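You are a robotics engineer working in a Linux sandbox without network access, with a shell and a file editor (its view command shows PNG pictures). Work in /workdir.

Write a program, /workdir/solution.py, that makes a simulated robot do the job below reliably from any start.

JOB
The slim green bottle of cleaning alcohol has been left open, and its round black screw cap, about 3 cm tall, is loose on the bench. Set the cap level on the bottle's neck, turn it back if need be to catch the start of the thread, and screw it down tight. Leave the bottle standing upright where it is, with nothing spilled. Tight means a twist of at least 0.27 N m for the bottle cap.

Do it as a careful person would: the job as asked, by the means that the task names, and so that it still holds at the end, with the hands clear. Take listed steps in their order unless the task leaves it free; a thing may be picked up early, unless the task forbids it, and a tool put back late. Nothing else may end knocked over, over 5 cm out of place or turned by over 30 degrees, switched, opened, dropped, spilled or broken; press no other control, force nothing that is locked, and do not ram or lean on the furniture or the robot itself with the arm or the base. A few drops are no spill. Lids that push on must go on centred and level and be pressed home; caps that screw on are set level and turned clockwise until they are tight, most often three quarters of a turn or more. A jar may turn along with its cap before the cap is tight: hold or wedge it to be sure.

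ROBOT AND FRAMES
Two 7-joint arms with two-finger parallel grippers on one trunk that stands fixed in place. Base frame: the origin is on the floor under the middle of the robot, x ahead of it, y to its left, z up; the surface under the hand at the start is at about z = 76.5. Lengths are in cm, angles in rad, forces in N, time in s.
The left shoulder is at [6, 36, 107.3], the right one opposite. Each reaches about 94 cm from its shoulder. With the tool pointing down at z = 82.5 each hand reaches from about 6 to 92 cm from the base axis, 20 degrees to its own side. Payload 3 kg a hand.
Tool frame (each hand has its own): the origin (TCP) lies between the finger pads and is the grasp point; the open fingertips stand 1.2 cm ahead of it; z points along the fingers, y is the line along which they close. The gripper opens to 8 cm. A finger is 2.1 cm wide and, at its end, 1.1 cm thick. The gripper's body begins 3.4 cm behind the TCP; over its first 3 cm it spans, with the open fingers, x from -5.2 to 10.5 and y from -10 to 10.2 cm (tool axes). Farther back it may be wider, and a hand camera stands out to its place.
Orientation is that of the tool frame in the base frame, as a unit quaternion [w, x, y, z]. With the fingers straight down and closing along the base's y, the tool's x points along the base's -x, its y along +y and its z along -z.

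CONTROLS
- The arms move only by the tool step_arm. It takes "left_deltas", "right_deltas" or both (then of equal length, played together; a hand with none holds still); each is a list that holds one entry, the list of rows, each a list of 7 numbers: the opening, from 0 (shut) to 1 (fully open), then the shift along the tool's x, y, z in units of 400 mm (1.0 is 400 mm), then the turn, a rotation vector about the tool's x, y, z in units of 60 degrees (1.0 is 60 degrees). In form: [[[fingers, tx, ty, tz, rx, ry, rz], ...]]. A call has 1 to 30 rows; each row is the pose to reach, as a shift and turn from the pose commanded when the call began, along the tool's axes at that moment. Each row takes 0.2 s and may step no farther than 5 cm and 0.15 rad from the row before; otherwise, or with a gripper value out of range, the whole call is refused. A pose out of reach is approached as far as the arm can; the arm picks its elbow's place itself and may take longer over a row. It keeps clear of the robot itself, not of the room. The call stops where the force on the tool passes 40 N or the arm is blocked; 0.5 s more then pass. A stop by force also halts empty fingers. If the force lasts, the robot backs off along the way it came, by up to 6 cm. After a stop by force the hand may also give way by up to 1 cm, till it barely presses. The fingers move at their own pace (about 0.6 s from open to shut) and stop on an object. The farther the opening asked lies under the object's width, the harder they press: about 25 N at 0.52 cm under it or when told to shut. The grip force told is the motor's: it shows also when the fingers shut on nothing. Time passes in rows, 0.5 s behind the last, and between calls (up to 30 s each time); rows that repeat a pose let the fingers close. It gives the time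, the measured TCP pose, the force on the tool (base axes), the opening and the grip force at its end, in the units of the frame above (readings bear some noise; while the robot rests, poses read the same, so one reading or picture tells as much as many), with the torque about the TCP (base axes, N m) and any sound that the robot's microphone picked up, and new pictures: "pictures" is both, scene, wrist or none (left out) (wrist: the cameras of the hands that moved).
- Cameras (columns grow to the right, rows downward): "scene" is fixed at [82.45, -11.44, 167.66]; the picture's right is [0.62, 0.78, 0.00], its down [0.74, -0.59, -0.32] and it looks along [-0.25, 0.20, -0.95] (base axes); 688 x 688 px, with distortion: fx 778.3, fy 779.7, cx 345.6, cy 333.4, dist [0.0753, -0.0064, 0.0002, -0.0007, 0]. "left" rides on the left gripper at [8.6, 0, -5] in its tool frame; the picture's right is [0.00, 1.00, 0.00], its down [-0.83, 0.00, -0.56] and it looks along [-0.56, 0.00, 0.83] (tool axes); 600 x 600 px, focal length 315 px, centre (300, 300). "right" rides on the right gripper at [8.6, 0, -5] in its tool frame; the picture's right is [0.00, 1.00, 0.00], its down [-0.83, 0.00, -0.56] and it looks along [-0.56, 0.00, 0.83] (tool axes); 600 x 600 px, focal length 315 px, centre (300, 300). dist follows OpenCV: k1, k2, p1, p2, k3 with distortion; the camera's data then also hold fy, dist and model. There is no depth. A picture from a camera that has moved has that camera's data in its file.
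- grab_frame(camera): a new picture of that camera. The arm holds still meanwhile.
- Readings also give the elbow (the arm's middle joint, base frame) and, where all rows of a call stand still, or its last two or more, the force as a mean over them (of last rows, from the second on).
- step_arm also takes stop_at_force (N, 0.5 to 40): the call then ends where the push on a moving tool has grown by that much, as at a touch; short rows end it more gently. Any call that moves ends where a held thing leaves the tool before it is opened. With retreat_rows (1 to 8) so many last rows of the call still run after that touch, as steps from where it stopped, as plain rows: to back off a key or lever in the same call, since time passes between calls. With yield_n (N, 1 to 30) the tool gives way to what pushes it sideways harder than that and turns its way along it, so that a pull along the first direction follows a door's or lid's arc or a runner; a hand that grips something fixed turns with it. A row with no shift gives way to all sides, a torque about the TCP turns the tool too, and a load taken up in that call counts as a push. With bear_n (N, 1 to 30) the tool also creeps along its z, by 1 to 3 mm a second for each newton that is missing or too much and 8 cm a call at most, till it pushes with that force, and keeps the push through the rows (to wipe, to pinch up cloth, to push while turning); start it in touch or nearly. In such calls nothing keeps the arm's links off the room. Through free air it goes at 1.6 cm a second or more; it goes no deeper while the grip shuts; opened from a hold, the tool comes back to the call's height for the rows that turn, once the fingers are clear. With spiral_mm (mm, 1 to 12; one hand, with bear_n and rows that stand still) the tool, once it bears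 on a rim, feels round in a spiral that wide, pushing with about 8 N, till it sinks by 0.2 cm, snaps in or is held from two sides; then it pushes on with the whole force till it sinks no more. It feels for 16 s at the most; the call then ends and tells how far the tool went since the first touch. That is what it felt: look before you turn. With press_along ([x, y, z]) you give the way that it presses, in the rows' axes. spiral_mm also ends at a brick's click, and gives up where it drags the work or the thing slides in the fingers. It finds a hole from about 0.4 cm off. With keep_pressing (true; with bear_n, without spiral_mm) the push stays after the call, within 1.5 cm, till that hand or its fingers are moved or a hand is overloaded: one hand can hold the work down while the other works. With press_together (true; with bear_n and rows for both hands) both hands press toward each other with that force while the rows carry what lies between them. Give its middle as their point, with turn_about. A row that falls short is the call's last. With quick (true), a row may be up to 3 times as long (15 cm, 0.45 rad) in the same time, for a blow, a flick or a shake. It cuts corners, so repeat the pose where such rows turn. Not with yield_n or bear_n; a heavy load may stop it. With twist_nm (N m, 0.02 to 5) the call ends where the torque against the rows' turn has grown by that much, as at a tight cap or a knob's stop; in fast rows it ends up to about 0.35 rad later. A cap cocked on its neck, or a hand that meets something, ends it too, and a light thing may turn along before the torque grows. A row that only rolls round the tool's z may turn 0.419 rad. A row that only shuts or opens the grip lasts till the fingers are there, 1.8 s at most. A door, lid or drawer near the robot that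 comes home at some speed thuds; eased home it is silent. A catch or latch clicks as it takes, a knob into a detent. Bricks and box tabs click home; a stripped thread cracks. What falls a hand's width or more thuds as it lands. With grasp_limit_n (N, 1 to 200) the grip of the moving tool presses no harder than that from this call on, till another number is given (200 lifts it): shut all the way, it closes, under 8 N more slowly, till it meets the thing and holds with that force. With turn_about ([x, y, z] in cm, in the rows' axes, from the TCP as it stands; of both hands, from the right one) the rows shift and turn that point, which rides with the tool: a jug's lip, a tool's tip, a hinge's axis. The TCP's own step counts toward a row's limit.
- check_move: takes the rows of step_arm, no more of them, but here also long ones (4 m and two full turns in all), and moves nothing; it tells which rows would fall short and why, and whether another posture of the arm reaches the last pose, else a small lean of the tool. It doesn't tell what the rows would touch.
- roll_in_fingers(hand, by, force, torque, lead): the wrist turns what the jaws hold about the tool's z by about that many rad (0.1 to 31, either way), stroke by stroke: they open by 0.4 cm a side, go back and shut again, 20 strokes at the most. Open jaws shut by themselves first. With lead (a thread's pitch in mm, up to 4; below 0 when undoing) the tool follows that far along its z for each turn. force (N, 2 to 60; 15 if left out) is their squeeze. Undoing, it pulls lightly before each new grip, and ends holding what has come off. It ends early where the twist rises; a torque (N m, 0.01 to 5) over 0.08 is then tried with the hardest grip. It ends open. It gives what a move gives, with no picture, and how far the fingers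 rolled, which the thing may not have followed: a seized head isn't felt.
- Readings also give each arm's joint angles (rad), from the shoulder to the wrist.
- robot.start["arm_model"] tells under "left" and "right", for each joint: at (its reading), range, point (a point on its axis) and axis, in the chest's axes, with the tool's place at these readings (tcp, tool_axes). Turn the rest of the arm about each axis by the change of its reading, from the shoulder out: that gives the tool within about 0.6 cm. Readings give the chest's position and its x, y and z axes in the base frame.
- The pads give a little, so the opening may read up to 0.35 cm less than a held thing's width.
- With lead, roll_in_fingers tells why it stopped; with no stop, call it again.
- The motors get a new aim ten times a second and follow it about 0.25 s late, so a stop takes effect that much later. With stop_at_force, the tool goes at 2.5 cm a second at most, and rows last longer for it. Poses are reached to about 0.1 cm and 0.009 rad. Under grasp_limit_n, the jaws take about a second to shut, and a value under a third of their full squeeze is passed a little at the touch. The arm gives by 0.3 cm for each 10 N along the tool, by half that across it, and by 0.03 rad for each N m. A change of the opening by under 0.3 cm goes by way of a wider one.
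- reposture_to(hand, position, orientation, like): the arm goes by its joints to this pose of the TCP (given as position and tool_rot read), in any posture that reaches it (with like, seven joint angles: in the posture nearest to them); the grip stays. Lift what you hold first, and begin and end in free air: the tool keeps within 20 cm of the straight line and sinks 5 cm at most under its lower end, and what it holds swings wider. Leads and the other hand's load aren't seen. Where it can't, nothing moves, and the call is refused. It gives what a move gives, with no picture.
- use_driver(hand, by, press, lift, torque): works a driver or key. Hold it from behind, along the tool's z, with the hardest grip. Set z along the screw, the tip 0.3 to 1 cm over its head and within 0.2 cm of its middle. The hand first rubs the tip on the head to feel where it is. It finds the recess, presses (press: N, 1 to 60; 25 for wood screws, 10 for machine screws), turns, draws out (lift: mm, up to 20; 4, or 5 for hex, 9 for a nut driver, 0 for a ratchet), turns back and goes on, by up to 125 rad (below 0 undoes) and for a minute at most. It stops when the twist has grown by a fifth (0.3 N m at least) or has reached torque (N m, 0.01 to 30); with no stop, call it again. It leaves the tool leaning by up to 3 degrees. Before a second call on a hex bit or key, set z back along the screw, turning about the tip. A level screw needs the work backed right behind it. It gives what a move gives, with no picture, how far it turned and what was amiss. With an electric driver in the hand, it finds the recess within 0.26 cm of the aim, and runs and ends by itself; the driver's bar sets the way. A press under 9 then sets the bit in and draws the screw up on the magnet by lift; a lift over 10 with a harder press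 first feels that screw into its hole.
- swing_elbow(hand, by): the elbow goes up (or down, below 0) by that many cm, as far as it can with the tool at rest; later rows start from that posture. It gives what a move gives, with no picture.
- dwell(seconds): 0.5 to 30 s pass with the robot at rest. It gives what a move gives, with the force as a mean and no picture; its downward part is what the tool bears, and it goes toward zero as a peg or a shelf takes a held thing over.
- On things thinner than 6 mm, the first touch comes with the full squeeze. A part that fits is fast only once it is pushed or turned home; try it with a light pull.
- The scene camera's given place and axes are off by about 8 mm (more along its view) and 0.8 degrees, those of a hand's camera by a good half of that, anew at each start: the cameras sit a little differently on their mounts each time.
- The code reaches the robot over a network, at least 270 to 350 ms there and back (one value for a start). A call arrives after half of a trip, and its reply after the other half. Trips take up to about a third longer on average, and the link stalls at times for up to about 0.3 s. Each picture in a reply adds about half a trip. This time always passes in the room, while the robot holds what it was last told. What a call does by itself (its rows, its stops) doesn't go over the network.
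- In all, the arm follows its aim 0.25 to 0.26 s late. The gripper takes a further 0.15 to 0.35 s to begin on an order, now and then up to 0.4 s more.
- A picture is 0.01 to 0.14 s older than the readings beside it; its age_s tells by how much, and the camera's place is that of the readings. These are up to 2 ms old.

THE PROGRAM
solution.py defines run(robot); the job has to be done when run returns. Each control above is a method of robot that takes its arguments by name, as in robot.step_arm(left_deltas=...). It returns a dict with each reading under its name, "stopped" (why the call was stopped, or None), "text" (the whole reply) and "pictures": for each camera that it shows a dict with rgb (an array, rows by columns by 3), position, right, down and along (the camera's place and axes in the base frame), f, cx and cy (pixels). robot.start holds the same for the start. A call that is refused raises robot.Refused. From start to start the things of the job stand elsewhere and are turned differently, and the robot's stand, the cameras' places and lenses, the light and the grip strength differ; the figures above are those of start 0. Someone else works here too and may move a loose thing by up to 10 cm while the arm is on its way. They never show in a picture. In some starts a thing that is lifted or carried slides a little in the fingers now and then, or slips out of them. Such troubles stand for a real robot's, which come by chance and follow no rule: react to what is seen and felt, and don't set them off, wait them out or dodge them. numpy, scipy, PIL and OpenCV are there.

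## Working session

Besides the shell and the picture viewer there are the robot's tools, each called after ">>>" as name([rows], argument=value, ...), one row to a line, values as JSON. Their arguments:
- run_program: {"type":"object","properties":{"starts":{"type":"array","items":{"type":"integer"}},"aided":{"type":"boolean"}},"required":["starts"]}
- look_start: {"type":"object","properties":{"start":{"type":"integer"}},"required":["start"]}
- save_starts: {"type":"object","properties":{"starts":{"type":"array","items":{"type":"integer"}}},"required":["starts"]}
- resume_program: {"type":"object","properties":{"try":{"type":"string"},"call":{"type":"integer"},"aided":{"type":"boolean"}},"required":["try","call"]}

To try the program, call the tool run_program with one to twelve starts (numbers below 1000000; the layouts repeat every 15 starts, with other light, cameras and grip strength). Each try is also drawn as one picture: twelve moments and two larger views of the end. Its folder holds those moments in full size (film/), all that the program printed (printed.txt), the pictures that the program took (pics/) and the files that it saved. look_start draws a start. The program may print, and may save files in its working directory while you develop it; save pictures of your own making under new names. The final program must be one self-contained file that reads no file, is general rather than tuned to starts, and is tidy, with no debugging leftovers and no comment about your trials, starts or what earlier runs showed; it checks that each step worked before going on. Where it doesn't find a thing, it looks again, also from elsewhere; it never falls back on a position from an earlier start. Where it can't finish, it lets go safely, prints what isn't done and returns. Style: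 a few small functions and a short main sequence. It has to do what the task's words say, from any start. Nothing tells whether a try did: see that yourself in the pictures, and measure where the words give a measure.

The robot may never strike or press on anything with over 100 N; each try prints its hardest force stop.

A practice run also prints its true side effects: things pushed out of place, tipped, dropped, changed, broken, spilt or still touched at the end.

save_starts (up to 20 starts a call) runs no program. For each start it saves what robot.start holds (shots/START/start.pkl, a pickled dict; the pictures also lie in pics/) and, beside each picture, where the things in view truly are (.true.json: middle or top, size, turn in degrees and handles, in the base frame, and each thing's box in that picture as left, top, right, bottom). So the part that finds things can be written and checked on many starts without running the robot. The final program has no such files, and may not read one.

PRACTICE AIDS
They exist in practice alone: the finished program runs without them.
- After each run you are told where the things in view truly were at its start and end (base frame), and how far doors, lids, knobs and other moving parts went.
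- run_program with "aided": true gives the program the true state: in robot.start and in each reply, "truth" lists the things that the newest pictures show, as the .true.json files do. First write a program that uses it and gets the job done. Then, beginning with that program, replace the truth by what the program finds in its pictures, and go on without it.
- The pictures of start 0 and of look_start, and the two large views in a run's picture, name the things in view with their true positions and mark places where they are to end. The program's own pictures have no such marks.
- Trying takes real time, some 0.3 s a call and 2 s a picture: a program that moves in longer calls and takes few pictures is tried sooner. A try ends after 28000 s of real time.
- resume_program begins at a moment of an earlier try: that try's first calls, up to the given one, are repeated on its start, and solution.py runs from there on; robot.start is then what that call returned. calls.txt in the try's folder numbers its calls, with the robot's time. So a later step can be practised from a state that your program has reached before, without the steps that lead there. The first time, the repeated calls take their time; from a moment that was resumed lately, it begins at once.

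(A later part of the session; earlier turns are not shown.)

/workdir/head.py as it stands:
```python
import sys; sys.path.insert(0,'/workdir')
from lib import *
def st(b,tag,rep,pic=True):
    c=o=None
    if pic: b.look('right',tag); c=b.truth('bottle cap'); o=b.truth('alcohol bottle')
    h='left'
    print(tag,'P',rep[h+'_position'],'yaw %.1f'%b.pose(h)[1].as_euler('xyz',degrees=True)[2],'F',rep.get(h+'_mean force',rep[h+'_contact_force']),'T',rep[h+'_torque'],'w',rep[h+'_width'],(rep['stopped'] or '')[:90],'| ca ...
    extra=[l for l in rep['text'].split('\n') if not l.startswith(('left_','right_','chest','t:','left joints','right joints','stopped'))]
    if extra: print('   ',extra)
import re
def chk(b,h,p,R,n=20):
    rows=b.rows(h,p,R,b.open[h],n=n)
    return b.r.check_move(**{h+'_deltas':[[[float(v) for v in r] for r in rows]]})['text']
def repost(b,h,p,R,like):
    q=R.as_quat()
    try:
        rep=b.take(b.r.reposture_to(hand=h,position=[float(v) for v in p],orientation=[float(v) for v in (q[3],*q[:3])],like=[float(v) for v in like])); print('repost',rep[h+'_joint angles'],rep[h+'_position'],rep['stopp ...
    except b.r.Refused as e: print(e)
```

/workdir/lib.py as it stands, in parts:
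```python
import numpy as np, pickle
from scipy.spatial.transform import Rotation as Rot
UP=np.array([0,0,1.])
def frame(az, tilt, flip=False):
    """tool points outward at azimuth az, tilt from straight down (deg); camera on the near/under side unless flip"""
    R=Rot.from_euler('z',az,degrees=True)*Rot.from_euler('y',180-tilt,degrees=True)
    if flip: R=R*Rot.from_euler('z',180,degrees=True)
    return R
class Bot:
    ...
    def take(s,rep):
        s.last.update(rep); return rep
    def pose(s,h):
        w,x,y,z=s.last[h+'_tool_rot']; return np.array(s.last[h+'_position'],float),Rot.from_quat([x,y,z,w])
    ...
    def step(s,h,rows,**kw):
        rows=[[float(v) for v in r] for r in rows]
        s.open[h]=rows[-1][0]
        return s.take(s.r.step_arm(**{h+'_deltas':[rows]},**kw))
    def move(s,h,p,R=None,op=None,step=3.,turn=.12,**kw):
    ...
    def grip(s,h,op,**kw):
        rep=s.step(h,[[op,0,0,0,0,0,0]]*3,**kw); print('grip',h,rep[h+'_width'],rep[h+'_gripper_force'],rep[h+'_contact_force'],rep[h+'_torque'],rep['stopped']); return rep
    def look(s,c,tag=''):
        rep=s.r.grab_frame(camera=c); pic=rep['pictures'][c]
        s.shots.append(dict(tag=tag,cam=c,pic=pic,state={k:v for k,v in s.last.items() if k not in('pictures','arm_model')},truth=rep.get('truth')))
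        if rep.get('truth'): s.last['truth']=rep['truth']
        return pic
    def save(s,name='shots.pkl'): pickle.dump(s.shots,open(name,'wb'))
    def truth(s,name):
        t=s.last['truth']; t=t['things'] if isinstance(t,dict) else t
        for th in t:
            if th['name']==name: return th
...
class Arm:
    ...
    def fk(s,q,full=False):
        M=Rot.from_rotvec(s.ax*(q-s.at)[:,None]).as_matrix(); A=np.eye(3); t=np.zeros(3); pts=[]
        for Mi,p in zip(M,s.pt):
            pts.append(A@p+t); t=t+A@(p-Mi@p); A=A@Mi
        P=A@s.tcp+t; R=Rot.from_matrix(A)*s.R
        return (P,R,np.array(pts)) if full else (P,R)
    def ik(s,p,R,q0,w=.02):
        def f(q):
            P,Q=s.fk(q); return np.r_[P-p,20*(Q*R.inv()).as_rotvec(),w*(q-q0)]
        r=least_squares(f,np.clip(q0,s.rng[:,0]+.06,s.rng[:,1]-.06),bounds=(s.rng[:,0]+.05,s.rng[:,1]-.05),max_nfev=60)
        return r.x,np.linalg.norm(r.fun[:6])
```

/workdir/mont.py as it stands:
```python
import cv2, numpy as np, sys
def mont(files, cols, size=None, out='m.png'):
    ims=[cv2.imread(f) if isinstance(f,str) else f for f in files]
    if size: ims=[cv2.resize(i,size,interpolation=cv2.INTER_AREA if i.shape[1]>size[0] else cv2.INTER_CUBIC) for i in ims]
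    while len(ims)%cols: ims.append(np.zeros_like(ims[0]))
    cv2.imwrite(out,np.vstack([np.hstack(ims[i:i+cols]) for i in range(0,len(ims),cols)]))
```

```bash
cd /workdir; grep -E "^(tw|down|repost|CLEAR|it |\[)" runs/008_start1/printed.txt | cut -c1-260
```

```text
repost [1.326, 0.654, -0.841, 1.932, -2.805, 0.744, 0.234] [69.98, 0.03, 99.94] None 8.7
CLEAR 20 0 0 [ 0.06 -0.17  5.11] [-0.4, 0.8, 0.3] 
CLEAR 50 0 0 [0.11 0.07 4.99] [0.5, 0.0, -0.6] 
CLEAR -10 0 0 [ 0.01 -0.18  4.97] [0.7, -0.6, 0.4] 
CLEAR -40 0 0 [ 0.   -0.04  7.45] [0.1, 0.2, 0.4] stopped in row 25 (left hand): the force on the tool changed by as much as was asked (hand on the other arm); 
CLEAR -70 0 0 [-0.01  0.07  8.33] [0.0, -0.1, 0.2] stopped in row 23 (left hand): the force on the tool changed by as much as was asked (hand on the other arm); 
CLEAR -100 0 0 [0.03 0.01 8.1 ] [-0.1, 0.5, 0.3] stopped in row 24 (left hand): the force on the tool changed by as much as was asked (hand on the other arm); 
CLEAR -130 0 0 [0.13 0.   5.29] [0.7, 0.0, -0.1] stopped in row 29 (left hand): the force on the tool changed by as much as was asked (hand on the other arm); 
CLEAR -160 0 0 [ 0.03 -0.12  5.06] [0.7, -0.3, 0.2] 
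CLEAR -30 15 1 [ 0.13 -0.06  8.24] [-0.2, 0.9, 0.9] stopped in row 24 (left hand): the force on the tool changed by as much as was asked (hand on the other arm); 
CLEAR -30 30 1 [0.01 0.   9.34] [0.9, 0.0, 0.6] stopped in row 22 (left hand): the force on the tool changed by as much as was asked (hand on the other arm); 
CLEAR -60 15 1 [ 0.07 -0.12  7.89] [-0.2, 0.3, 0.7] stopped in row 25 (left hand): the force on the tool changed by as much as was asked (hand on the other arm); 
CLEAR -60 30 1 [-0.12 -0.13  8.45] [-0.2, 1.7, 0.8] stopped in row 23 (left hand): the force on the tool changed by as much as was asked (hand on the other arm); 
```

```bash
cd /workdir; python3 -c "
from mont import *
import pickle,glob
S=pickle.load(open('runs/008_start1/shots.pkl','rb'))
ims=[s['pic']['rgb'][...,::-1] for s in S]
mont([ims[0],ims[1],ims[2],ims[4]],4,(480,480),'v/a.png')"
```

```text
(no output)
```

View /workdir/v/a.png

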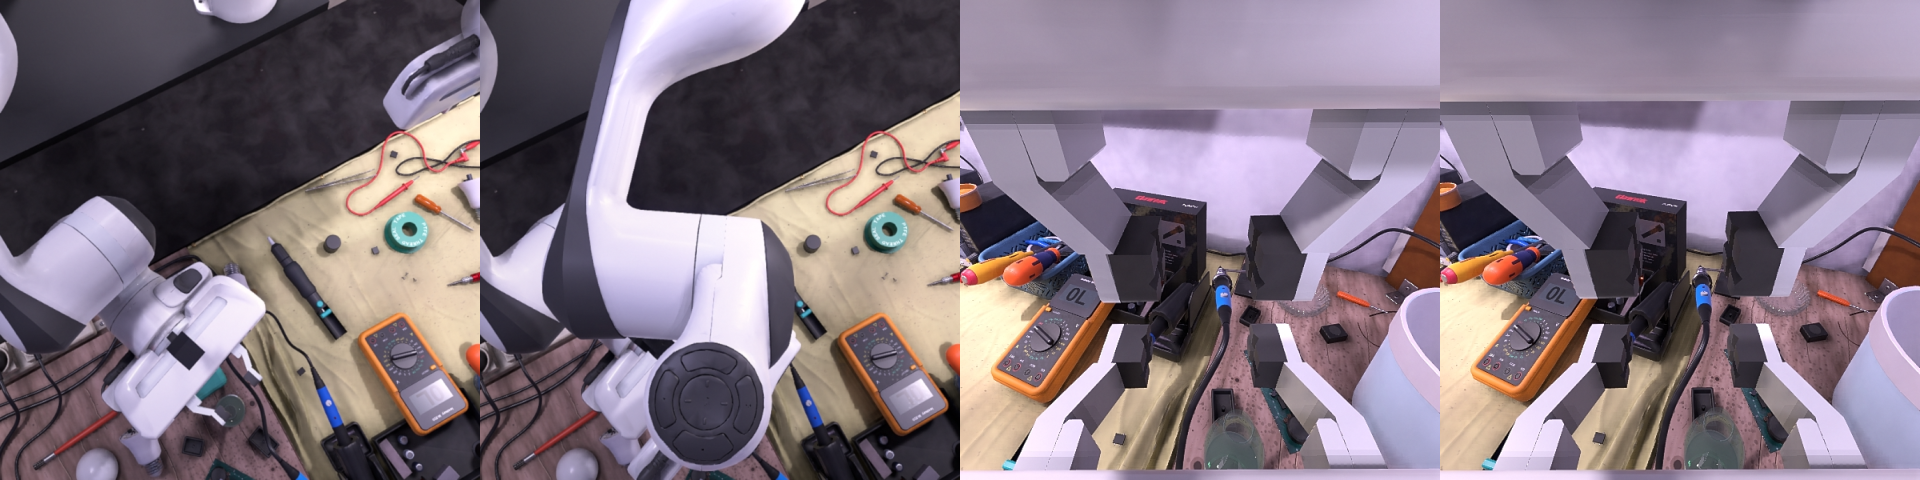

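```bash
cd /workdir; cat head.py > solution.py; cat >> solution.py <<'E'
def run(robot):
    b=Bot(robot)
    b.move('left',[55,35,115],frame(0,0),op=2.45/8)
    b.move('right',[55,-15,110],frame(20,45))
    R=frame(20,90,True); p=np.array([62,-3,105.])
    repost(b,'right',p,R,np.array([1.3,.65,-.84,1.9,-2.7,.74,.2]))
    b.grip('right',0)
    z=R.apply([0,0,1]); x=R.apply([1,0,0]); y=R.apply([0,1,0]); c=p+10*z
    b.move('left',c+[0,20,10],frame(-80,0)); b.move('left',c+[0,0,5],frame(-160,0)); b.move('left',c+[0,0,-5],frame(-160,0)); b.look('right')
    for dy,dz in ((0,0),(4,0),(0,2.5),(0,4)):
        b.move('right',p+dy*y+[0,0,dz],R)
        rep=b.move('right',c+dy*y+[0,0,dz],R,step=.4,stop_at_force=3)
        print('CLEAR',dy,dz,(b.pose('right')[0]-c)@z,(rep['stopped'] or '')[:110]); b.look('right')
        b.move('right',p+dy*y+[0,0,dz],R)
    b.save()
E
```

```text
(no output)
```

>>> run_program(starts=[1], aided=true)

```text
start 1: the program ran to its end; ended at 35 s after 24 calls; force stops 0; side effects: none; picture: runs/009_start1/film.png
truly, at the start (base frame, cm): alcohol bottle middle [71.6, -1.8, 84.0], turned 178.0 degrees; bottle cap middle [57.0, 25.0, 76.5], turned -90.0 degrees; tweezer leaf middle [48.2, 30.9, 75.4], turned to -0.0 degrees (shut 0.0, open 4.0); tweezers middle [47.9, 32.2, 75.5], turned 76.0 degrees; red test probe middle [54.4, 39.6, 75.5], turned 97.0 degrees; thread seal tape spool middle [61.1, 37.0, 76.3], turned -90.0 degrees; red probe lead middle [50.5, 41.2, 75.3]; bridge rectifier middle [61.2, 31.0, 75.2], turned -98.0 degrees; amber screwdriver middle [61.4, 44.3, 75.7], turned -151.0 degrees; driver chip middle [48.3, 43.0, 75.1], turned -50.0 degrees; desoldering pump middle [60.7, 17.5,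 76.3], turned -173.0 degrees; faulty led board middle [58.7, 51.2, 77.8], turned -104.0 degrees; pump release button middle [64.6, 17.9, 77.5], slid to -0.0 (shut 0.0, open 0.3); faulty led bulb middle [62.5, 50.2, 76.9], turned -104.0 degrees; pump plunger middle [66.3, 18.1, 76.6], slid to 3.8 (shut 0.0, open 4.0); black probe lead middle [54.7, 51.9, 75.4]
truly, at the end (base frame, cm): alcohol bottle middle [71.6, -1.8, 84.0], turned 178.0 degrees; short stand iron heat wheel middle [77.4, 10.8, 83.3], turned to 162.0 degrees (shut 0.0, open 270.0); spring stand soldering iron middle [89.2, 3.8, 84.7], turned -163.0 degrees; short stand soldering iron middle [82.7, 10.3, 81.5], turned 175.0 degrees; teal sponge middle [64.7, -3.6, 78.3]; broken charger shell middle [78.0, 0.2, 77.1], turned -70.0 degrees; broken plug shell middle [73.5, -9.3, 77.0], turned -40.0 degrees; spare led board middle [67.0, -15.1, 79.3], turned -93.0 degrees; worn green sponge middle [61.8, -11.2, 78.0]; spare led bulb middle [70.9, -15.3, 78.4], turned -93.0 degrees; memory chip middle [72.1, 10.4, 75.1], turned -80.0 degrees; scrap circuit board middle [83.4, -6.8, 77.2], turned -145.0 degrees; spare iron tip middle [83.2, 10.9, 76.5], turned -95.0 degrees; plastic tub middle [82.8, -19.5, 84.0], turned -90.0 degrees; spare iron tip middle [84.3, 10.9, 76.5], turned -93.0 degrees; empty bulb housing middle [55.0, 7.8, 76.9], turned 71.0 degrees
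truly, parts that move: tweezer leaf turns from 0 (shut) to 4 (open) degrees: -0 at the start, -0 to -0 on the way, -0 at the end; pump release button slides from 0 (shut) to 3 (open) mm: -0 at the start, -0 to -0 on the way, -0 at the end; pump plunger slides from 0 (shut) to 40 (open) mm: 38 at the start, 38 to 38 on the way, 38 at the end; socket board switch turns from -12 (shut) to 12 (open) degrees: 12 at the start, 12 to 12 on the way, 12 at the end; iron strip switch turns from -12 (shut) to 12 (open) degrees: -12 at the start, -12 to -12 on the way, -12 at the end; short stand iron heat wheel turns from 0 (shut) to 270 (open) degrees: 162 at the start, 162 to 162 on the way, 162 at the end
4, 0.747, 0.394, 0.935, -0.271, 1.504, -2.192]
move left to [ 71.4    0.42 100.  ] err [-0.17  0.11  0.12] rot 0.007 F [-0.4, 0.2, -0.6] T [0.01, -0.02, 0.01] w 2.46 stop None J [0.232, 0.73, 0.396, 1.227, -0.272, 1.234, -2.164]
move right to [ 62.  -3. 105.] err [ 0.    0.   -0.01] rot 0.006 F [-0.3, 0.0, -0.2] T [0.0, 0.0, -0.01] w 0.0 stop None J [1.67, 0.347, -1.107, 2.251, -2.817, 0.798, 0.082]
move right to [ 71.4    0.42 105.  ] err [-9.27 -3.39  0.01] rot 0.006 F [-0.5, 0.5, -0.5] T [-0.03, -0.01, -0.01] w 0.0 stop None J [1.663, 0.353, -1.103, 2.246, -2.819, 0.794, 0.086]
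CLEAR 0 0 -9.86757935499806 
move right to [ 62.  -3. 105.] err [-0.04  0.03 -0.02] rot 0.005 F [0.3, 0.6, -0.4] T [0.04, 0.01, 0.02] w 0.0 stop None J [1.667, 0.344, -1.105, 2.25, -2.819, 0.789, 0.086]
move right to [ 63.37  -6.76 105.  ] err [-0.81  2.3  -0.12] rot 0.005 F [-0.9, -0.7, -0.4] T [0.02, 0.03, -0.07] w 0.0 stop None J [1.749, 0.431, -1.22, 2.255, -2.862, 0.773, 0.213]
move right to [ 72.77  -3.34 105.  ] err [-8.55 -0.87 -0.02] rot 0.011 F [0.0, 0.5, -0.7] T [-0.01, 0.02, -0.01] w 0.0 stop None J [1.669, 0.463, -1.159, 2.201, -2.859, 0.766, 0.223]
CLEAR 4 0 -8.327726755279343 
move right to [ 63.37  -6.76 105.  ] err [ 0.61  2.12 -0.01] rot 0.011 F [-0.2, -0.3, -0.5] T [-0.02, 0.02, -0.01] w 0.0 stop None J [1.691, 0.466, -1.183, 2.215, -2.866, 0.77, 0.236]
move right to [ 62.   -3.  107.5] err [ 1.81 -1.43 -2.29] rot 0.010 F [0.4, 0.1, 0.7] T [-0.01, -0.05, 0.01] w 0.0 stop None J [1.702, 0.457, -1.19, 2.215, -2.861, 0.764, 0.227]
move right to [ 71.4    0.42 107.5 ] err [-7.59 -4.84 -2.29] rot 0.010 F [0.4, -0.4, -0.8] T [-0.03, 0.0, 0.0] w 0.0 stop None J [1.702, 0.457, -1.19, 2.215, -2.861, 0.764, 0.225]
CLEAR 0 2.5 -8.784824959899954 
move right to [ 62.   -3.  107.5] err [ 1.81 -1.43 -2.29] rot 0.011 F [0.4, 0.9, 0.2] T [0.02, -0.01, 0.02] w 0.0 stop None J [1.702, 0.457, -1.19, 2.215, -2.861, 0.764, 0.225]
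move right to [ 62.  -3. 109.] err [ 1.81 -1.43 -3.79] rot 0.011 F [-0.5, 0.1, 0.0] T [0.03, -0.01, 0.02] w 0.0 stop None J [1.702, 0.457, -1.19, 2.215, -2.861, 0.764, 0.225]
move right to [ 71.4    0.42 109.  ] err [-7.59 -4.84 -3.79] rot 0.010 F [-0.1, -0.4, 1.1] T [-0.01, 0.02, 0.03] w 0.0 stop None J [1.702, 0.457, -1.19, 2.215, -2.861, 0.764, 0.225]
CLEAR 0 4 -8.784824959899954 
move right to [ 62.  -3. 109.] err [ 1.81 -1.43 -3.79] rot 0.010 F [-0.2, 1.0, 0.7] T [0.0, -0.01, -0.01] w 0.0 stop None J [1.702, 0.457, -1.19, 2.215, -2.861, 0.764, 0.225]
```

```bash
cd /workdir; grep -E "^(tw|down|repost|CLEAR|it |\[)" runs/009_start1/printed.txt | cut -c1-260; python3 -c "
from mont import *
import pickle,glob
S=pickle.load(open('runs/009_start1/shots.pkl','rb'))
ims=[s['pic']['rgb'][...,::-1] for s in S]
mont(ims[:4],4,(400,400),'v/a.png')"
```

```text
repost [1.67, 0.346, -1.108, 2.25, -2.82, 0.789, 0.087] [61.99, -2.99, 105.03] None 8.7
CLEAR 0 0 -9.86757935499806 
CLEAR 4 0 -8.327726755279343 
CLEAR 0 2.5 -8.784824959899954 
CLEAR 0 4 -8.784824959899954 
```

View /workdir/v/a.png

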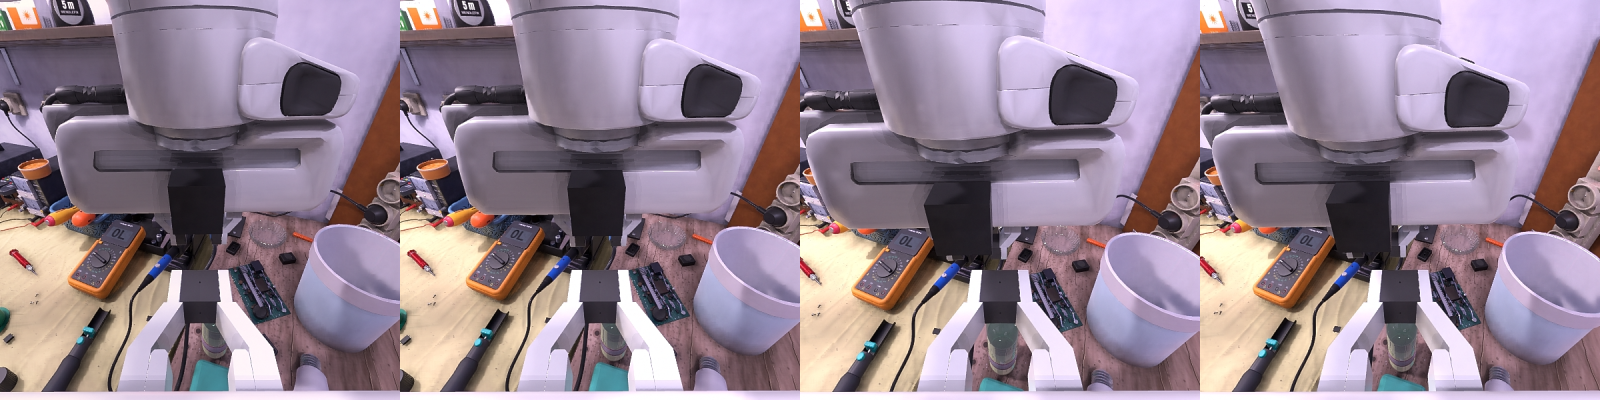

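```bash
cd /workdir; python3 - <<'E'
s=open('lib.py').read()
s=s.replace("""        return rep
    def grip""","""        extra=[l for l in rep['text'].split('\\n') if 'out of reach' in l]
        if extra: print('   NOTE',extra)
        return rep
    def grip""").replace("import numpy as np, pickle","import numpy as np, pickle\nnp.set_printoptions(precision=2,suppress=True,linewidth=170)")
open('lib.py','w').write(s)
E
cat head.py > solution.py; cat >> solution.py <<'E'
def run(robot):
    b=Bot(robot)
    b.move('left',[55,35,115],frame(0,0),op=2.45/8)
    b.move('right',[58,-22,110],frame(10,45))
    R=frame(30,90,True); p=np.array([72,-3,103.])
    q,e=Arm(robot.start,'right').ik(p,R,np.array([-0.52,1.22,0.96,1.79,2.6,0.92,-0.72])); print(q,e)
    repost(b,'right',p,R,q)
    b.grip('right',0); b.look('scene')
    z=R.apply([0,0,1]); x=R.apply([1,0,0]); y=R.apply([0,1,0]); c=p+8.5*z
    b.move('left',c+[-5,20,10],frame(-80,0)); b.move('left',c+[0,0,8],frame(-150,0)); b.move('left',c+[0,0,-5],frame(-150,0)); b.look('right')
    for dy,dz in ((0,0),(4,0)):
        b.move('left',c+dy*y+[0,0,dz-5])
        rep=b.move('left',p+dy*y+[0,0,dz-5],step=.4,stop_at_force=3)
        print('CLEAR',dy,dz,(b.pose('left')[0]-p)@z,(rep['stopped'] or '')[:110]); b.look('right')
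        b.move('left',c+dy*y+[0,0,dz-5])
    b.save()
E
```

```text
(no output)
```

>>> run_program(starts=[1], aided=true)

```text
start 1: the program ran to its end; ended at 33 s after 17 calls; force stops 0; side effects: none; picture: runs/010_start1/film.png
truly, at the start (base frame, cm): alcohol bottle middle [71.6, -1.8, 84.0], turned 178.0 degrees; bottle cap middle [57.0, 25.0, 76.5], turned -90.0 degrees; tweezer leaf middle [48.2, 30.9, 75.4], turned to -0.0 degrees (shut 0.0, open 4.0); tweezers middle [47.9, 32.2, 75.5], turned 76.0 degrees; red test probe middle [54.4, 39.6, 75.5], turned 97.0 degrees; thread seal tape spool middle [61.1, 37.0, 76.3], turned -90.0 degrees; red probe lead middle [50.5, 41.2, 75.3]; bridge rectifier middle [61.2, 31.0, 75.2], turned -98.0 degrees; amber screwdriver middle [61.4, 44.3, 75.7], turned -151.0 degrees; driver chip middle [48.3, 43.0, 75.1], turned -50.0 degrees; desoldering pump middle [60.7, 17.5, 76.3], turned -173.0 degrees; faulty led board middle [58.7, 51.2, 77.8], turned -104.0 degrees; pump release button middle [64.6, 17.9, 77.5], slid to -0.0 (shut 0.0, open 0.3); faulty led bulb middle [62.5, 50.2, 76.9], turned -104.0 degrees; pump plunger middle [66.3, 18.1, 76.6], slid to 3.8 (shut 0.0, open 4.0); black probe lead middle [54.7, 51.9, 75.4]
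truly, at the end (base frame, cm): alcohol bottle middle [71.6, -1.8, 84.0], turned 178.0 degrees; spring stand soldering iron middle [89.2, 3.8, 84.7], turned -163.0 degrees; broken plug shell middle [73.5, -9.3, 77.0], turned -40.0 degrees; spare led bulb middle [70.9, -15.3, 78.4], turned -93.0 degrees; spare led board middle [67.0, -15.1, 79.3], turned -93.0 degrees; teal sponge middle [64.7, -3.6, 78.3]; plastic tub middle [82.8, -19.5, 84.0], turned -90.0 degrees; broken charger shell middle [78.0, 0.2, 77.1], turned -70.0 degrees; short stand iron heat wheel middle [77.4, 10.8, 83.3], turned to 162.0 degrees (shut 0.0, open 270.0); scrap circuit board middle [83.4, -6.8, 77.2], turned -145.0 degrees; short stand soldering iron middle [82.7, 10.3, 81.5], turned 175.0 degrees; spare bulb diffuser middle [69.5, -23.0, 78.3], turned -90.0 degrees; spring stand iron cord middle [62.1, -19.8, 78.0]; short stand iron cord middle [63.1, -21.3, 77.1]; memory chip middle [72.1, 10.4, 75.1], turned -80.0 degrees; broken switch cover middle [92.0, -0.3, 77.0], turned -105.0 degrees
truly, parts that move: tweezer leaf turns from 0 (shut) to 4 (open) degrees: -0 at the start, -0 to -0 on the way, -0 at the end; pump release button slides from 0 (shut) to 3 (open) mm: -0 at the start, -0 to -0 on the way, -0 at the end; pump plunger slides from 0 (shut) to 40 (open) mm: 38 at the start, 38 to 38 on the way, 38 at the end; socket board switch turns from -12 (shut) to 12 (open) degrees: 12 at the start, 12 to 12 on the way, 12 at the end; iron strip switch turns from -12 (shut) to 12 (open) degrees: -12 at the start, -12 to -12 on the way, -12 at the end; short stand iron heat wheel turns from 0 (shut) to 270 (open) degrees: 162 at the start, 162 to 162 on the way, 162 at the end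; multimeter dial turns from 0 (shut) to 345 (open) degrees: 345 at the start, 345 to 345 on the way, 345 at the end; multimeter power button slides from 0 (shut) to 2 (open) mm: -0 at the start, -0 to -0 on the way, -0 at the end
, -0.02] None
move left to [ 74.36  21.25 113.  ] err [-0.22 -0.01 -0.04] rot 0.005 F [0.1, 0.5, -0.5] T [0.01, -0.01, 0.01] w 2.46 stop None J [0.087, 0.48, 0.175, 1.255, -0.082, 1.417, -1.145]
move left to [ 79.36   1.25 111.  ] err [-1.97  7.76  0.79] rot 0.466 F [0.0, 0.5, -0.1] T [-0.02, -0.01, -0.01] w 2.46 stop None J [0.304, 0.998, 0.232, 0.403, -0.201, 1.742, -1.754]
   NOTE ['left hand out of reach, approached as far as the arm can: row 7 (row 7: the arm is stretched; short by 0.5 cm and 0.035 rad)']
move left to [79.36  1.25 98.  ] err [-1.15  3.54  6.13] rot 0.217 F [-0.3, 0.8, 0.3] T [0.02, 0.02, 0.01] w 2.46 stop None J [0.344, 1.051, 0.213, 0.511, -0.188, 1.583, -1.953]
   NOTE ['left hand out of reach, approached as far as the arm can: row 4 (row 4: the arm is stretched; short by 1.9 cm and 0.052 rad)']
move left to [79.36  1.25 98.  ] err [-1.13  2.96  4.99] rot 0.002 F [-0.4, 0.1, -1.2] T [0.02, -0.02, 0.01] w 2.46 stop None J [0.358, 1.093, 0.208, 0.463, -0.188, 1.59, -1.95]
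   NOTE ['left hand out of reach, approached as far as the arm can: row 1 (row 1: the arm is stretched; short by 1.2 cm and 0.0 rad)']
move left to [72. -3. 98.] err [-0.03 -0.04  0.11] rot 0.002 F [-0.7, -0.4, 0.8] T [0.02, -0.03, 0.05] w 2.46 stop None J [0.408, 0.827, 0.213, 1.07, -0.169, 1.257, -1.794]
CLEAR 0 0 -0.04598076211353454 
move left to [79.36  1.25 98.  ] err [-1.88 -0.96  0.05] rot 0.007 F [-0.1, -0.4, -0.4] T [0.03, -0.01, 0.0] w 2.46 stop None J [0.419, 1.171, 0.171, 0.443, -0.159, 1.527, -1.915]
   NOTE ['left hand out of reach, approached as far as the arm can: row 3 (row 3: the arm is stretched; short by 2.2 cm and 0.0 rad)']
move left to [81.36 -2.21 98.  ] err [-3.88  2.49  0.08] rot 0.000 F [0.0, 0.2, -0.5] T [0.02, -0.02, -0.03] w 2.46 stop None J [0.419, 1.171, 0.171, 0.445, -0.159, 1.525, -1.915]
   NOTE ['left hand out of reach, approached as far as the arm can: row 1 (row 1: the arm is stretched; short by 2.3 cm and 0.0 rad)']
move left to [74.   -6.46 98.  ] err [-0.1   0.09 -0.05] rot 0.003 F [-0.5, 0.1, 0.0] T [-0.03, -0.03, -0.03] w 2.46 stop None J [0.548, 1.178, 0.04, 0.429, -0.038, 1.524, -1.843]
CLEAR 4 0 -0.03955173280956198 
move left to [81.36 -2.21 98.  ] err [-7.47 -4.15 -0.05] rot 0.000 F [0.3, 0.1, 0.2] T [0.02, 0.0, 0.0] w 2.46 stop None J [0.548, 1.178, 0.04, 0.429, -0.038, 1.524, -1.843]
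   NOTE ['left hand out of reach, approached as far as the arm can: row 1 (row 1: the arm is stretched; short by 2.8 cm and 0.0 rad)']
```

```bash
cd /workdir; grep -E "^(tw|down|repost|CLEAR|it |\[|   NOTE)" runs/010_start1/printed.txt | cut -c1-260
```

```text
[-0.68  1.1   1.28  1.9   2.81  0.65 -0.77] 1.849020073492438
it found no way there; nothing moved
   NOTE ['left hand out of reach, approached as far as the arm can: row 7 (row 7: the arm is stretched; short by 0.5 cm and 0.035 rad)']
   NOTE ['left hand out of reach, approached as far as the arm can: row 4 (row 4: the arm is stretched; short by 1.9 cm and 0.052 rad)']
   NOTE ['left hand out of reach, approached as far as the arm can: row 1 (row 1: the arm is stretched; short by 1.2 cm and 0.0 rad)']
CLEAR 0 0 -0.04598076211353454 
   NOTE ['left hand out of reach, approached as far as the arm can: row 3 (row 3: the arm is stretched; short by 2.2 cm and 0.0 rad)']
   NOTE ['left hand out of reach, approached as far as the arm can: row 1 (row 1: the arm is stretched; short by 2.3 cm and 0.0 rad)']
CLEAR 4 0 -0.03955173280956198 
   NOTE ['left hand out of reach, approached as far as the arm can: row 1 (row 1: the arm is stretched; short by 2.8 cm and 0.0 rad)']
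```

```bash
cd /workdir; cat > t2.py <<'E'
from lib import *
st=pickle.load(open('shots/0/start.pkl','rb'))
a=Arm(st,'left')
def ik5(p,R,q0,j5):
    def f(x):
        q=np.insert(x,4,j5); P,Q=a.fk(q); return np.r_[P-p,20*(Q*R.inv()).as_rotvec()]
    lo=np.delete(a.rng[:,0],4)+.03; hi=np.delete(a.rng[:,1],4)-.03
    r=least_squares(f,np.clip(np.delete(q0,4),lo+.01,hi-.01),bounds=(lo,hi),max_nfev=50); return np.insert(r.x,4,j5),np.linalg.norm(r.fun)
for bot in [(71.6,-1.8),(76.6,-9.2),(81.6,-9.2),(81.8,-2.7),(81.6,-14.2)]:
  for az in (-40,-25,-10,5):
    out=[]
    for q0,j5s in (([0.05,1.38,0.84,1.06,2.81,0.6,-0.56],(2.7,2.3)),([0.98,1.33,-0.72,1.06,-2.81,0.6,0.44],(-2.7,-2.3))):
        q0=np.array(q0)
        for j5 in j5s:
            q,e=ik5(np.array([*bot,85.5]),frame(az,90,True),q0,j5)
            P,Q,pts=a.fk(q,True)
            out.append(f"{j5:4}: "+(f"E{pts[3].round().astype(int)} W{pts[4].round().astype(int)} j4 {q[3]:.1f}" if e<.05 else '   ---   '))
    print(bot,az,' | '.join(out))
E
python3 t2.py
```

```text
(71.6, -1.8) -40  2.7: E[ 36  33 120] W[57 13 94] j4 1.8 |  2.3:    ---    | -2.7:    ---    | -2.3:    ---   
(71.6, -1.8) -25  2.7: E[ 37  46 102] W[56 14 89] j4 1.8 |  2.3:    ---    | -2.7: E[ 18   7 115] W[51  3 93] j4 1.8 | -2.3:    ---   
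(71.6, -1.8) -10  2.7:    ---    |  2.3:    ---    | -2.7: E[ 31  22 123] W[52  5 94] j4 1.8 | -2.3: E[ 18   7 115] W[51  0 94] j4 1.7
(71.6, -1.8) 5  2.7:    ---    |  2.3:    ---    | -2.7: E[ 36  29 117] W[50  2 92] j4 1.7 | -2.3: E[ 29  18 121] W[51  0 93] j4 1.7
(76.6, -9.2) -40  2.7: E[ 37  29 114] W[62  6 94] j4 1.3 |  2.3:    ---    | -2.7:    ---    | -2.3:    ---   
(76.6, -9.2) -25  2.7:    ---    |  2.3:    ---    | -2.7: E[ 26  11 114] W[57 -2 94] j4 1.3 | -2.3:    ---   
(76.6, -9.2) -10  2.7:    ---    |  2.3:    ---    | -2.7: E[ 34  21 116] W[57 -1 93] j4 1.4 | -2.3: E[ 27  12 114] W[57 -4 94] j4 1.3
(76.6, -9.2) 5  2.7:    ---    |  2.3:    ---    | -2.7: E[ 36  24 111] W[55 -4 91] j4 1.3 | -2.3: E[ 32  17 114] W[56 -6 92] j4 1.3
(81.6, -9.2) -40  2.7: E[ 36  24 111] W[66  4 94] j4 1.1 |  2.3: E[ 38  30 104] W[68  7 94] j4 0.9 | -2.7:    ---    | -2.3:    ---   
(81.6, -9.2) -25  2.7: E[ 38  31 101] W[66  6 90] j4 1.0 |  2.3:    ---    | -2.7: E[ 29  13 110] W[62 -2 94] j4 1.0 | -2.3:    ---   
(81.6, -9.2) -10  2.7:    ---    |  2.3:    ---    | -2.7: E[ 35  21 111] W[62 -1 93] j4 1.1 | -2.3: E[ 31  15 110] W[62 -3 94] j4 1.0
(81.6, -9.2) 5  2.7:    ---    |  2.3:    ---    | -2.7: E[ 35  22 107] W[60 -4 91] j4 1.0 | -2.3: E[ 33  18 109] W[60 -5 92] j4 1.0
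(81.8, -2.7) -40  2.7: E[ 36  25 115] W[65 10 94] j4 1.3 |  2.3: E[ 39  36 107] W[68 13 94] j4 1.2 | -2.7:    ---    | -2.3:    ---   
(81.8, -2.7) -25  2.7: E[ 38  37 104] W[66 12 91] j4 1.3 |  2.3:    ---    | -2.7: E[ 26  10 108] W[61  1 93] j4 1.3 | -2.3:    ---   
(81.8, -2.7) -10  2.7:    ---    |  2.3:    ---    | -2.7: E[ 34  21 115] W[62  4 94] j4 1.3 | -2.3: E[ 28  12 111] W[61  0 94] j4 1.2
(81.8, -2.7) 5  2.7:    ---    |  2.3:    ---    | -2.7: E[ 37  26 111] W[61  2 92] j4 1.3 | -2.3: E[ 33  19 114] W[61  0 93] j4 1.2
(81.6, -14.2) -40  2.7: E[ 35  20 105] W[66 -1 94] j4 0.7 |  2.3: E[ 35  22 103] W[67  1 94] j4 0.6 | -2.7: E[ 29  13 101] W[61 -6 91] j4 0.7 | -2.3:    ---   
(81.6, -14.2) -25  2.7:    ---    |  2.3:    ---    | -2.7: E[ 32  16 106] W[63 -4 94] j4 0.7 | -2.3: E[ 31  15 103] W[63 -6 94] j4 0.6
(81.6, -14.2) -10  2.7:    ---    |  2.3:    ---    | -2.7: E[ 34  19 105] W[62 -5 92] j4 0.8 | -2.3: E[ 32  16 105] W[62 -6 93] j4 0.7
(81.6, -14.2) 5  2.7:    ---    |  2.3:    ---    | -2.7:    ---    | -2.3:    ---   
```

```bash
cd /workdir; cat >> head.py <<'E'
def azi(h,p): return np.degrees(np.arctan2(p[1]-(36 if h=='left' else -36),p[0]-6))
def hd(a): return np.array([np.cos(np.radians(a)),np.sin(np.radians(a)),0])
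def goto(b,h,p,R,seed):
    q,e=Arm(b.r.start if 'arm_model' in b.r.start else pickle.load(open('/workdir/shots/0/start.pkl','rb')),h).ik(np.array(p,float),R,np.array(seed,float)); print('ik',q,e); repost(b,h,p,R,q)
E
cat head.py > solution.py; cat >> solution.py <<'E'
def run(robot):
    b=Bot(robot)
    bot=np.array(b.truth('alcohol bottle')['centre'])
    b.move('left',[60,20,100],frame(0,0)); b.look('left','survey')
    cap=np.array(b.truth('bottle cap')['centre']); print(cap,bot)
    b.move('right',[50,-25,108],frame(20,30)); b.look('right','survey')
    for a,d,z in ((-10,10,90),(20,10,89),(50,14,88)):
        p=bot-d*hd(a); p[2]=z
        if a==-10: b.move('left',[55,32,104]); b.move('right',p+[0,0,10],frame(a,45))
        b.move('right',p,frame(a,45)); b.look('right','neck')
    b.move('right',p-4*hd(50)+[0,0,1]); b.look('right','neck')
    a=azi('left',cap)+10
    b.move('left',[cap[0],cap[1],100],frame(-90,0))
    b.move('left',[cap[0],cap[1],95],frame(a,45,True)); b.look('left','cap')
    b.move('left',[cap[0],cap[1],82],frame(a,45,True),op=.7); b.look('left','cap')
    cap=np.array(b.truth('bottle cap')['centre']); print(cap)
    b.move('left',[cap[0],cap[1],77.3],frame(a,45,True),step=1,stop_at_force=5); b.look('left','cap')
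    b.grip('left',0); b.look('left','held'); print(b.truth('bottle cap'))
    b.move('left',[cap[0],cap[1],96]); print(b.last['left_width'])
    a=azi('left',bot)+8
    b.move('left',[bot[0],bot[1],97],frame(a,45,True)); b.look('left','held'); b.look('scene')
    rep=b.move('left',[bot[0],bot[1],95],frame(a,45,True)); st(b,'above',rep)
    p,R=b.pose('left')
    for sgn in (-1,-1,-1,1,1,1,-1,-1,-1):
        rep=b.step('left',[[0,*(R.inv().apply([0,0,.3*sgn])/40),0,0,0]]*2); print(sgn,b.pose('left')[0]-p,(b.pose('left')[1]*R.inv()).as_rotvec()*1000)
    for k in range(3):
        rep=b.step('left',[[0,0,0,0,0,0,0]]*2); print(0,b.pose('left')[0]-p,(b.pose('left')[1]*R.inv()).as_rotvec()*1000)
    st(b,'above',rep)
    b.save()
E
```

```text
(no output)
```

>>> run_program(starts=[8], aided=true)

```text
start 8: the program ran to its end; ended at 59 s after 42 calls; force stops 0; side effects: none; picture: runs/011_start8/film.png
truly, at the start (base frame, cm): alcohol bottle middle [81.8, -2.7, 84.0], turned -164.0 degrees; short stand iron plug middle [58.7, -23.0, 80.1], turned 90.0 degrees; iron strip switch middle [58.6, -17.5, 78.1], turned to -12.0 degrees (shut -12.0, open 12.0); spring stand iron plug middle [58.7, -29.0, 80.1], turned 90.0 degrees; tweezers middle [57.9, 32.2, 75.5], turned 76.0 degrees; tweezer leaf middle [58.2, 30.9, 75.4], turned to -0.0 degrees (shut 0.0, open 4.0); bottle cap middle [67.0, 25.0, 76.5], turned -90.0 degrees; empty bulb housing middle [65.0, 7.8, 76.9], turned 71.0 degrees; desoldering pump middle [70.7, 17.5, 76.3], turned -173.0 degrees; worn green sponge middle [71.8, -11.2, 78.0]; spring stand iron cord middle [72.1, -19.8, 78.0]; pump release button middle [74.6, 17.9, 77.5], slid to -0.0 (shut 0.0, open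 0.3); red probe lead middle [60.5, 41.2, 75.3]; red test probe middle [64.4, 39.6, 75.5], turned 97.0 degrees
truly, at the end (base frame, cm): alcohol bottle middle [81.8, -2.7, 84.0], turned -164.0 degrees; spring stand iron cord middle [72.1, -19.8, 78.0]; worn green sponge middle [71.8, -11.2, 78.0]; spare led board middle [77.0, -15.1, 79.3], turned -93.0 degrees; short stand iron cord middle [73.1, -21.3, 77.1]; flux brush middle [74.1, -23.9, 77.0], turned -85.0 degrees; spare led bulb middle [80.9, -15.3, 78.4], turned -93.0 degrees; spring stand iron heat wheel middle [94.8, 2.5, 87.8], turned to 162.0 degrees (shut 0.0, open 270.0); spare bulb diffuser middle [79.5, -23.0, 78.3], turned -90.0 degrees; teal sponge middle [74.7, -3.6, 78.3]; short stand iron heat wheel middle [87.4, 10.8, 83.3], turned to 162.0 degrees (shut 0.0, open 270.0); broken charger shell middle [88.0, 0.2, 77.1], turned -70.0 degrees; spring stand soldering iron middle [99.2, 3.8, 84.7], turned -163.0 degrees; broken plug shell middle [83.5, -9.3, 77.0], turned -40.0 degrees; short stand soldering iron middle [92.7, 10.3, 81.5], turned 175.0 degrees; scrap circuit board middle [93.4, -6.8, 77.2], turned -145.0 degrees
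truly, parts that move: iron strip switch turns from -12 (shut) to 12 (open) degrees: -12 at the start, -12 to -12 on the way, -12 at the end; tweezer leaf turns from 0 (shut) to 4 (open) degrees: -0 at the start, -0 to -0 on the way, -0 at the end; pump release button slides from 0 (shut) to 3 (open) mm: -0 at the start, -0 to -0 on the way, -0 at the end; pump plunger slides from 0 (shut) to 40 (open) mm: 38 at the start, 38 to 38 on the way, 38 at the end; short stand iron heat wheel turns from 0 (shut) to 270 (open) degrees: 162 at the start, 162 to 162 on the way, 162 at the end; multimeter dial turns from 0 (shut) to 345 (open) degrees: 345 at the start, 345 to 345 on the way, 345 at the end; spring stand iron heat wheel turns from 0 (shut) to 270 (open) degrees: 162 at the start, 162 to 162 on the way, 162 at the end
1]
move right to [ 70.23 -16.49  89.  ] err [ 0.   -0.12 -0.03] rot 0.000 F [-0.9, 0.2, 0.5] T [0.01, -0.01, 0.0] w 7.99 stop None J [-0.25, 0.808, 0.365, 1.599, -2.185, -0.426, 1.393]
move left to [ 67.  25. 100.] err [0.   0.   0.02] rot 0.005 F [-0.4, -0.4, 0.7] T [0.0, -0.03, 0.0] w 8.02 stop None J [0.044, 0.288, 0.145, 1.878, -0.051, 0.983, -1.36]
move left to [67. 25. 95.] err [ 0.08 -0.06  0.05] rot 0.012 F [-0.7, 0.3, 0.4] T [-0.01, -0.01, 0.01] w 8.02 stop None J [0.133, 0.304, -0.061, 2.068, -2.115, 0.047, -0.956]
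move left to [67. 25. 82.] err [-0.2   0.18 -0.01] rot 0.008 F [0.0, -0.7, -0.5] T [-0.01, 0.04, -0.02] w 5.61 stop None J [-0.04, 0.574, 0.173, 1.997, -2.531, 0.248, -0.59]
[67.  25.  76.5]
move left to [67.  25.  77.3] err [ 0.06 -0.11 -0.06] rot 0.003 F [0.7, -0.6, -0.3] T [0.0, -0.01, 0.02] w 5.61 stop None J [-0.066, 0.693, 0.215, 1.951, -2.615, 0.326, -0.531]
grip left 2.41 25.1 [-0.3, -0.2, -0.1] [-0.02, 0.01, 0.01] None
{'name': 'bottle cap', 'centre': [67.0, 24.9, 76.5], 'size': [2.5, 2.5, 3.0], 'yaw': -90.0, 'tilt': 1, 'foot_top_z': [75.0, 78.0]}
move left to [67. 25. 96.] err [ 0.    0.02 -0.04] rot 0.005 F [0.1, 0.5, 0.0] T [-0.03, -0.02, -0.01] w 0.03 stop None J [0.161, 0.288, -0.106, 2.08, -2.016, 0.01, -1.07]
0.03
move left to [81.8 -2.7 97. ] err [-14.72  27.51  -0.91] rot 0.318 F [0.5, -2.2, -0.2] T [0.06, 0.05, 0.03] w 0.03 stop stopped in row 1 (left hand): the held thing left the tool; the commanded pose is now the measured one J [0.155, 0.286, -0.099, 2.077, -2.025, 0.012, -1.061]
move left to [81.8 -2.7 95. ] err [ 0.05  0.16 -0.08] rot 0.008 F [-1.0, 0.0, 0.7] T [0.01, 0.01, 0.0] w 0.03 stop None J [0.209, 0.908, 0.309, 1.304, -1.002, 0.264, -2.272]
above P [81.85, -2.54, 94.92] yaw -18.5 F [-1.0, 0.0, 0.7] T [0.01, 0.01, 0.0] w 0.03  | cap None bot ([81.8, -2.7, 84.0], -164.0, 0)
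-1 [ 0.02  0.05 -0.27] [-2.12 -1.53 -0.63]
-1 [ 0.03  0.05 -0.57] [-2.12 -1.53 -0.63]
-1 [ 0.03  0.06 -0.85] [-2.12 -1.53 -0.63]
1 [ 0.03  0.08 -0.58] [-2.12 -1.53 -0.63]
1 [ 0.04  0.08 -0.26] [-2.12 -1.53 -0.63]
1 [0.02 0.06 0.05] [-2.12 -1.53 -0.63]
-1 [ 0.03  0.08 -0.21] [-2.12 -1.53 -0.63]
-1 [ 0.04  0.1  -0.52] [-2.12 -1.53 -0.63]
-1 [ 0.03  0.08 -0.81] [-2.12 -1.53 -0.63]
0 [ 0.03  0.09 -0.82] [-2.12 -1.53 -0.63]
0 [ 0.03  0.09 -0.81] [-2.12 -1.53 -0.63]
0 [ 0.03  0.09 -0.82] [-2.12 -1.53 -0.63]
above P [81.88, -2.45, 94.1] yaw -18.4 F [0.0, -0.12, 0.26] T [0.01, 0.02, 0.01] w 0.03  | cap None bot ([81.8, -2.7, 84.0], -164.0, 0)
```

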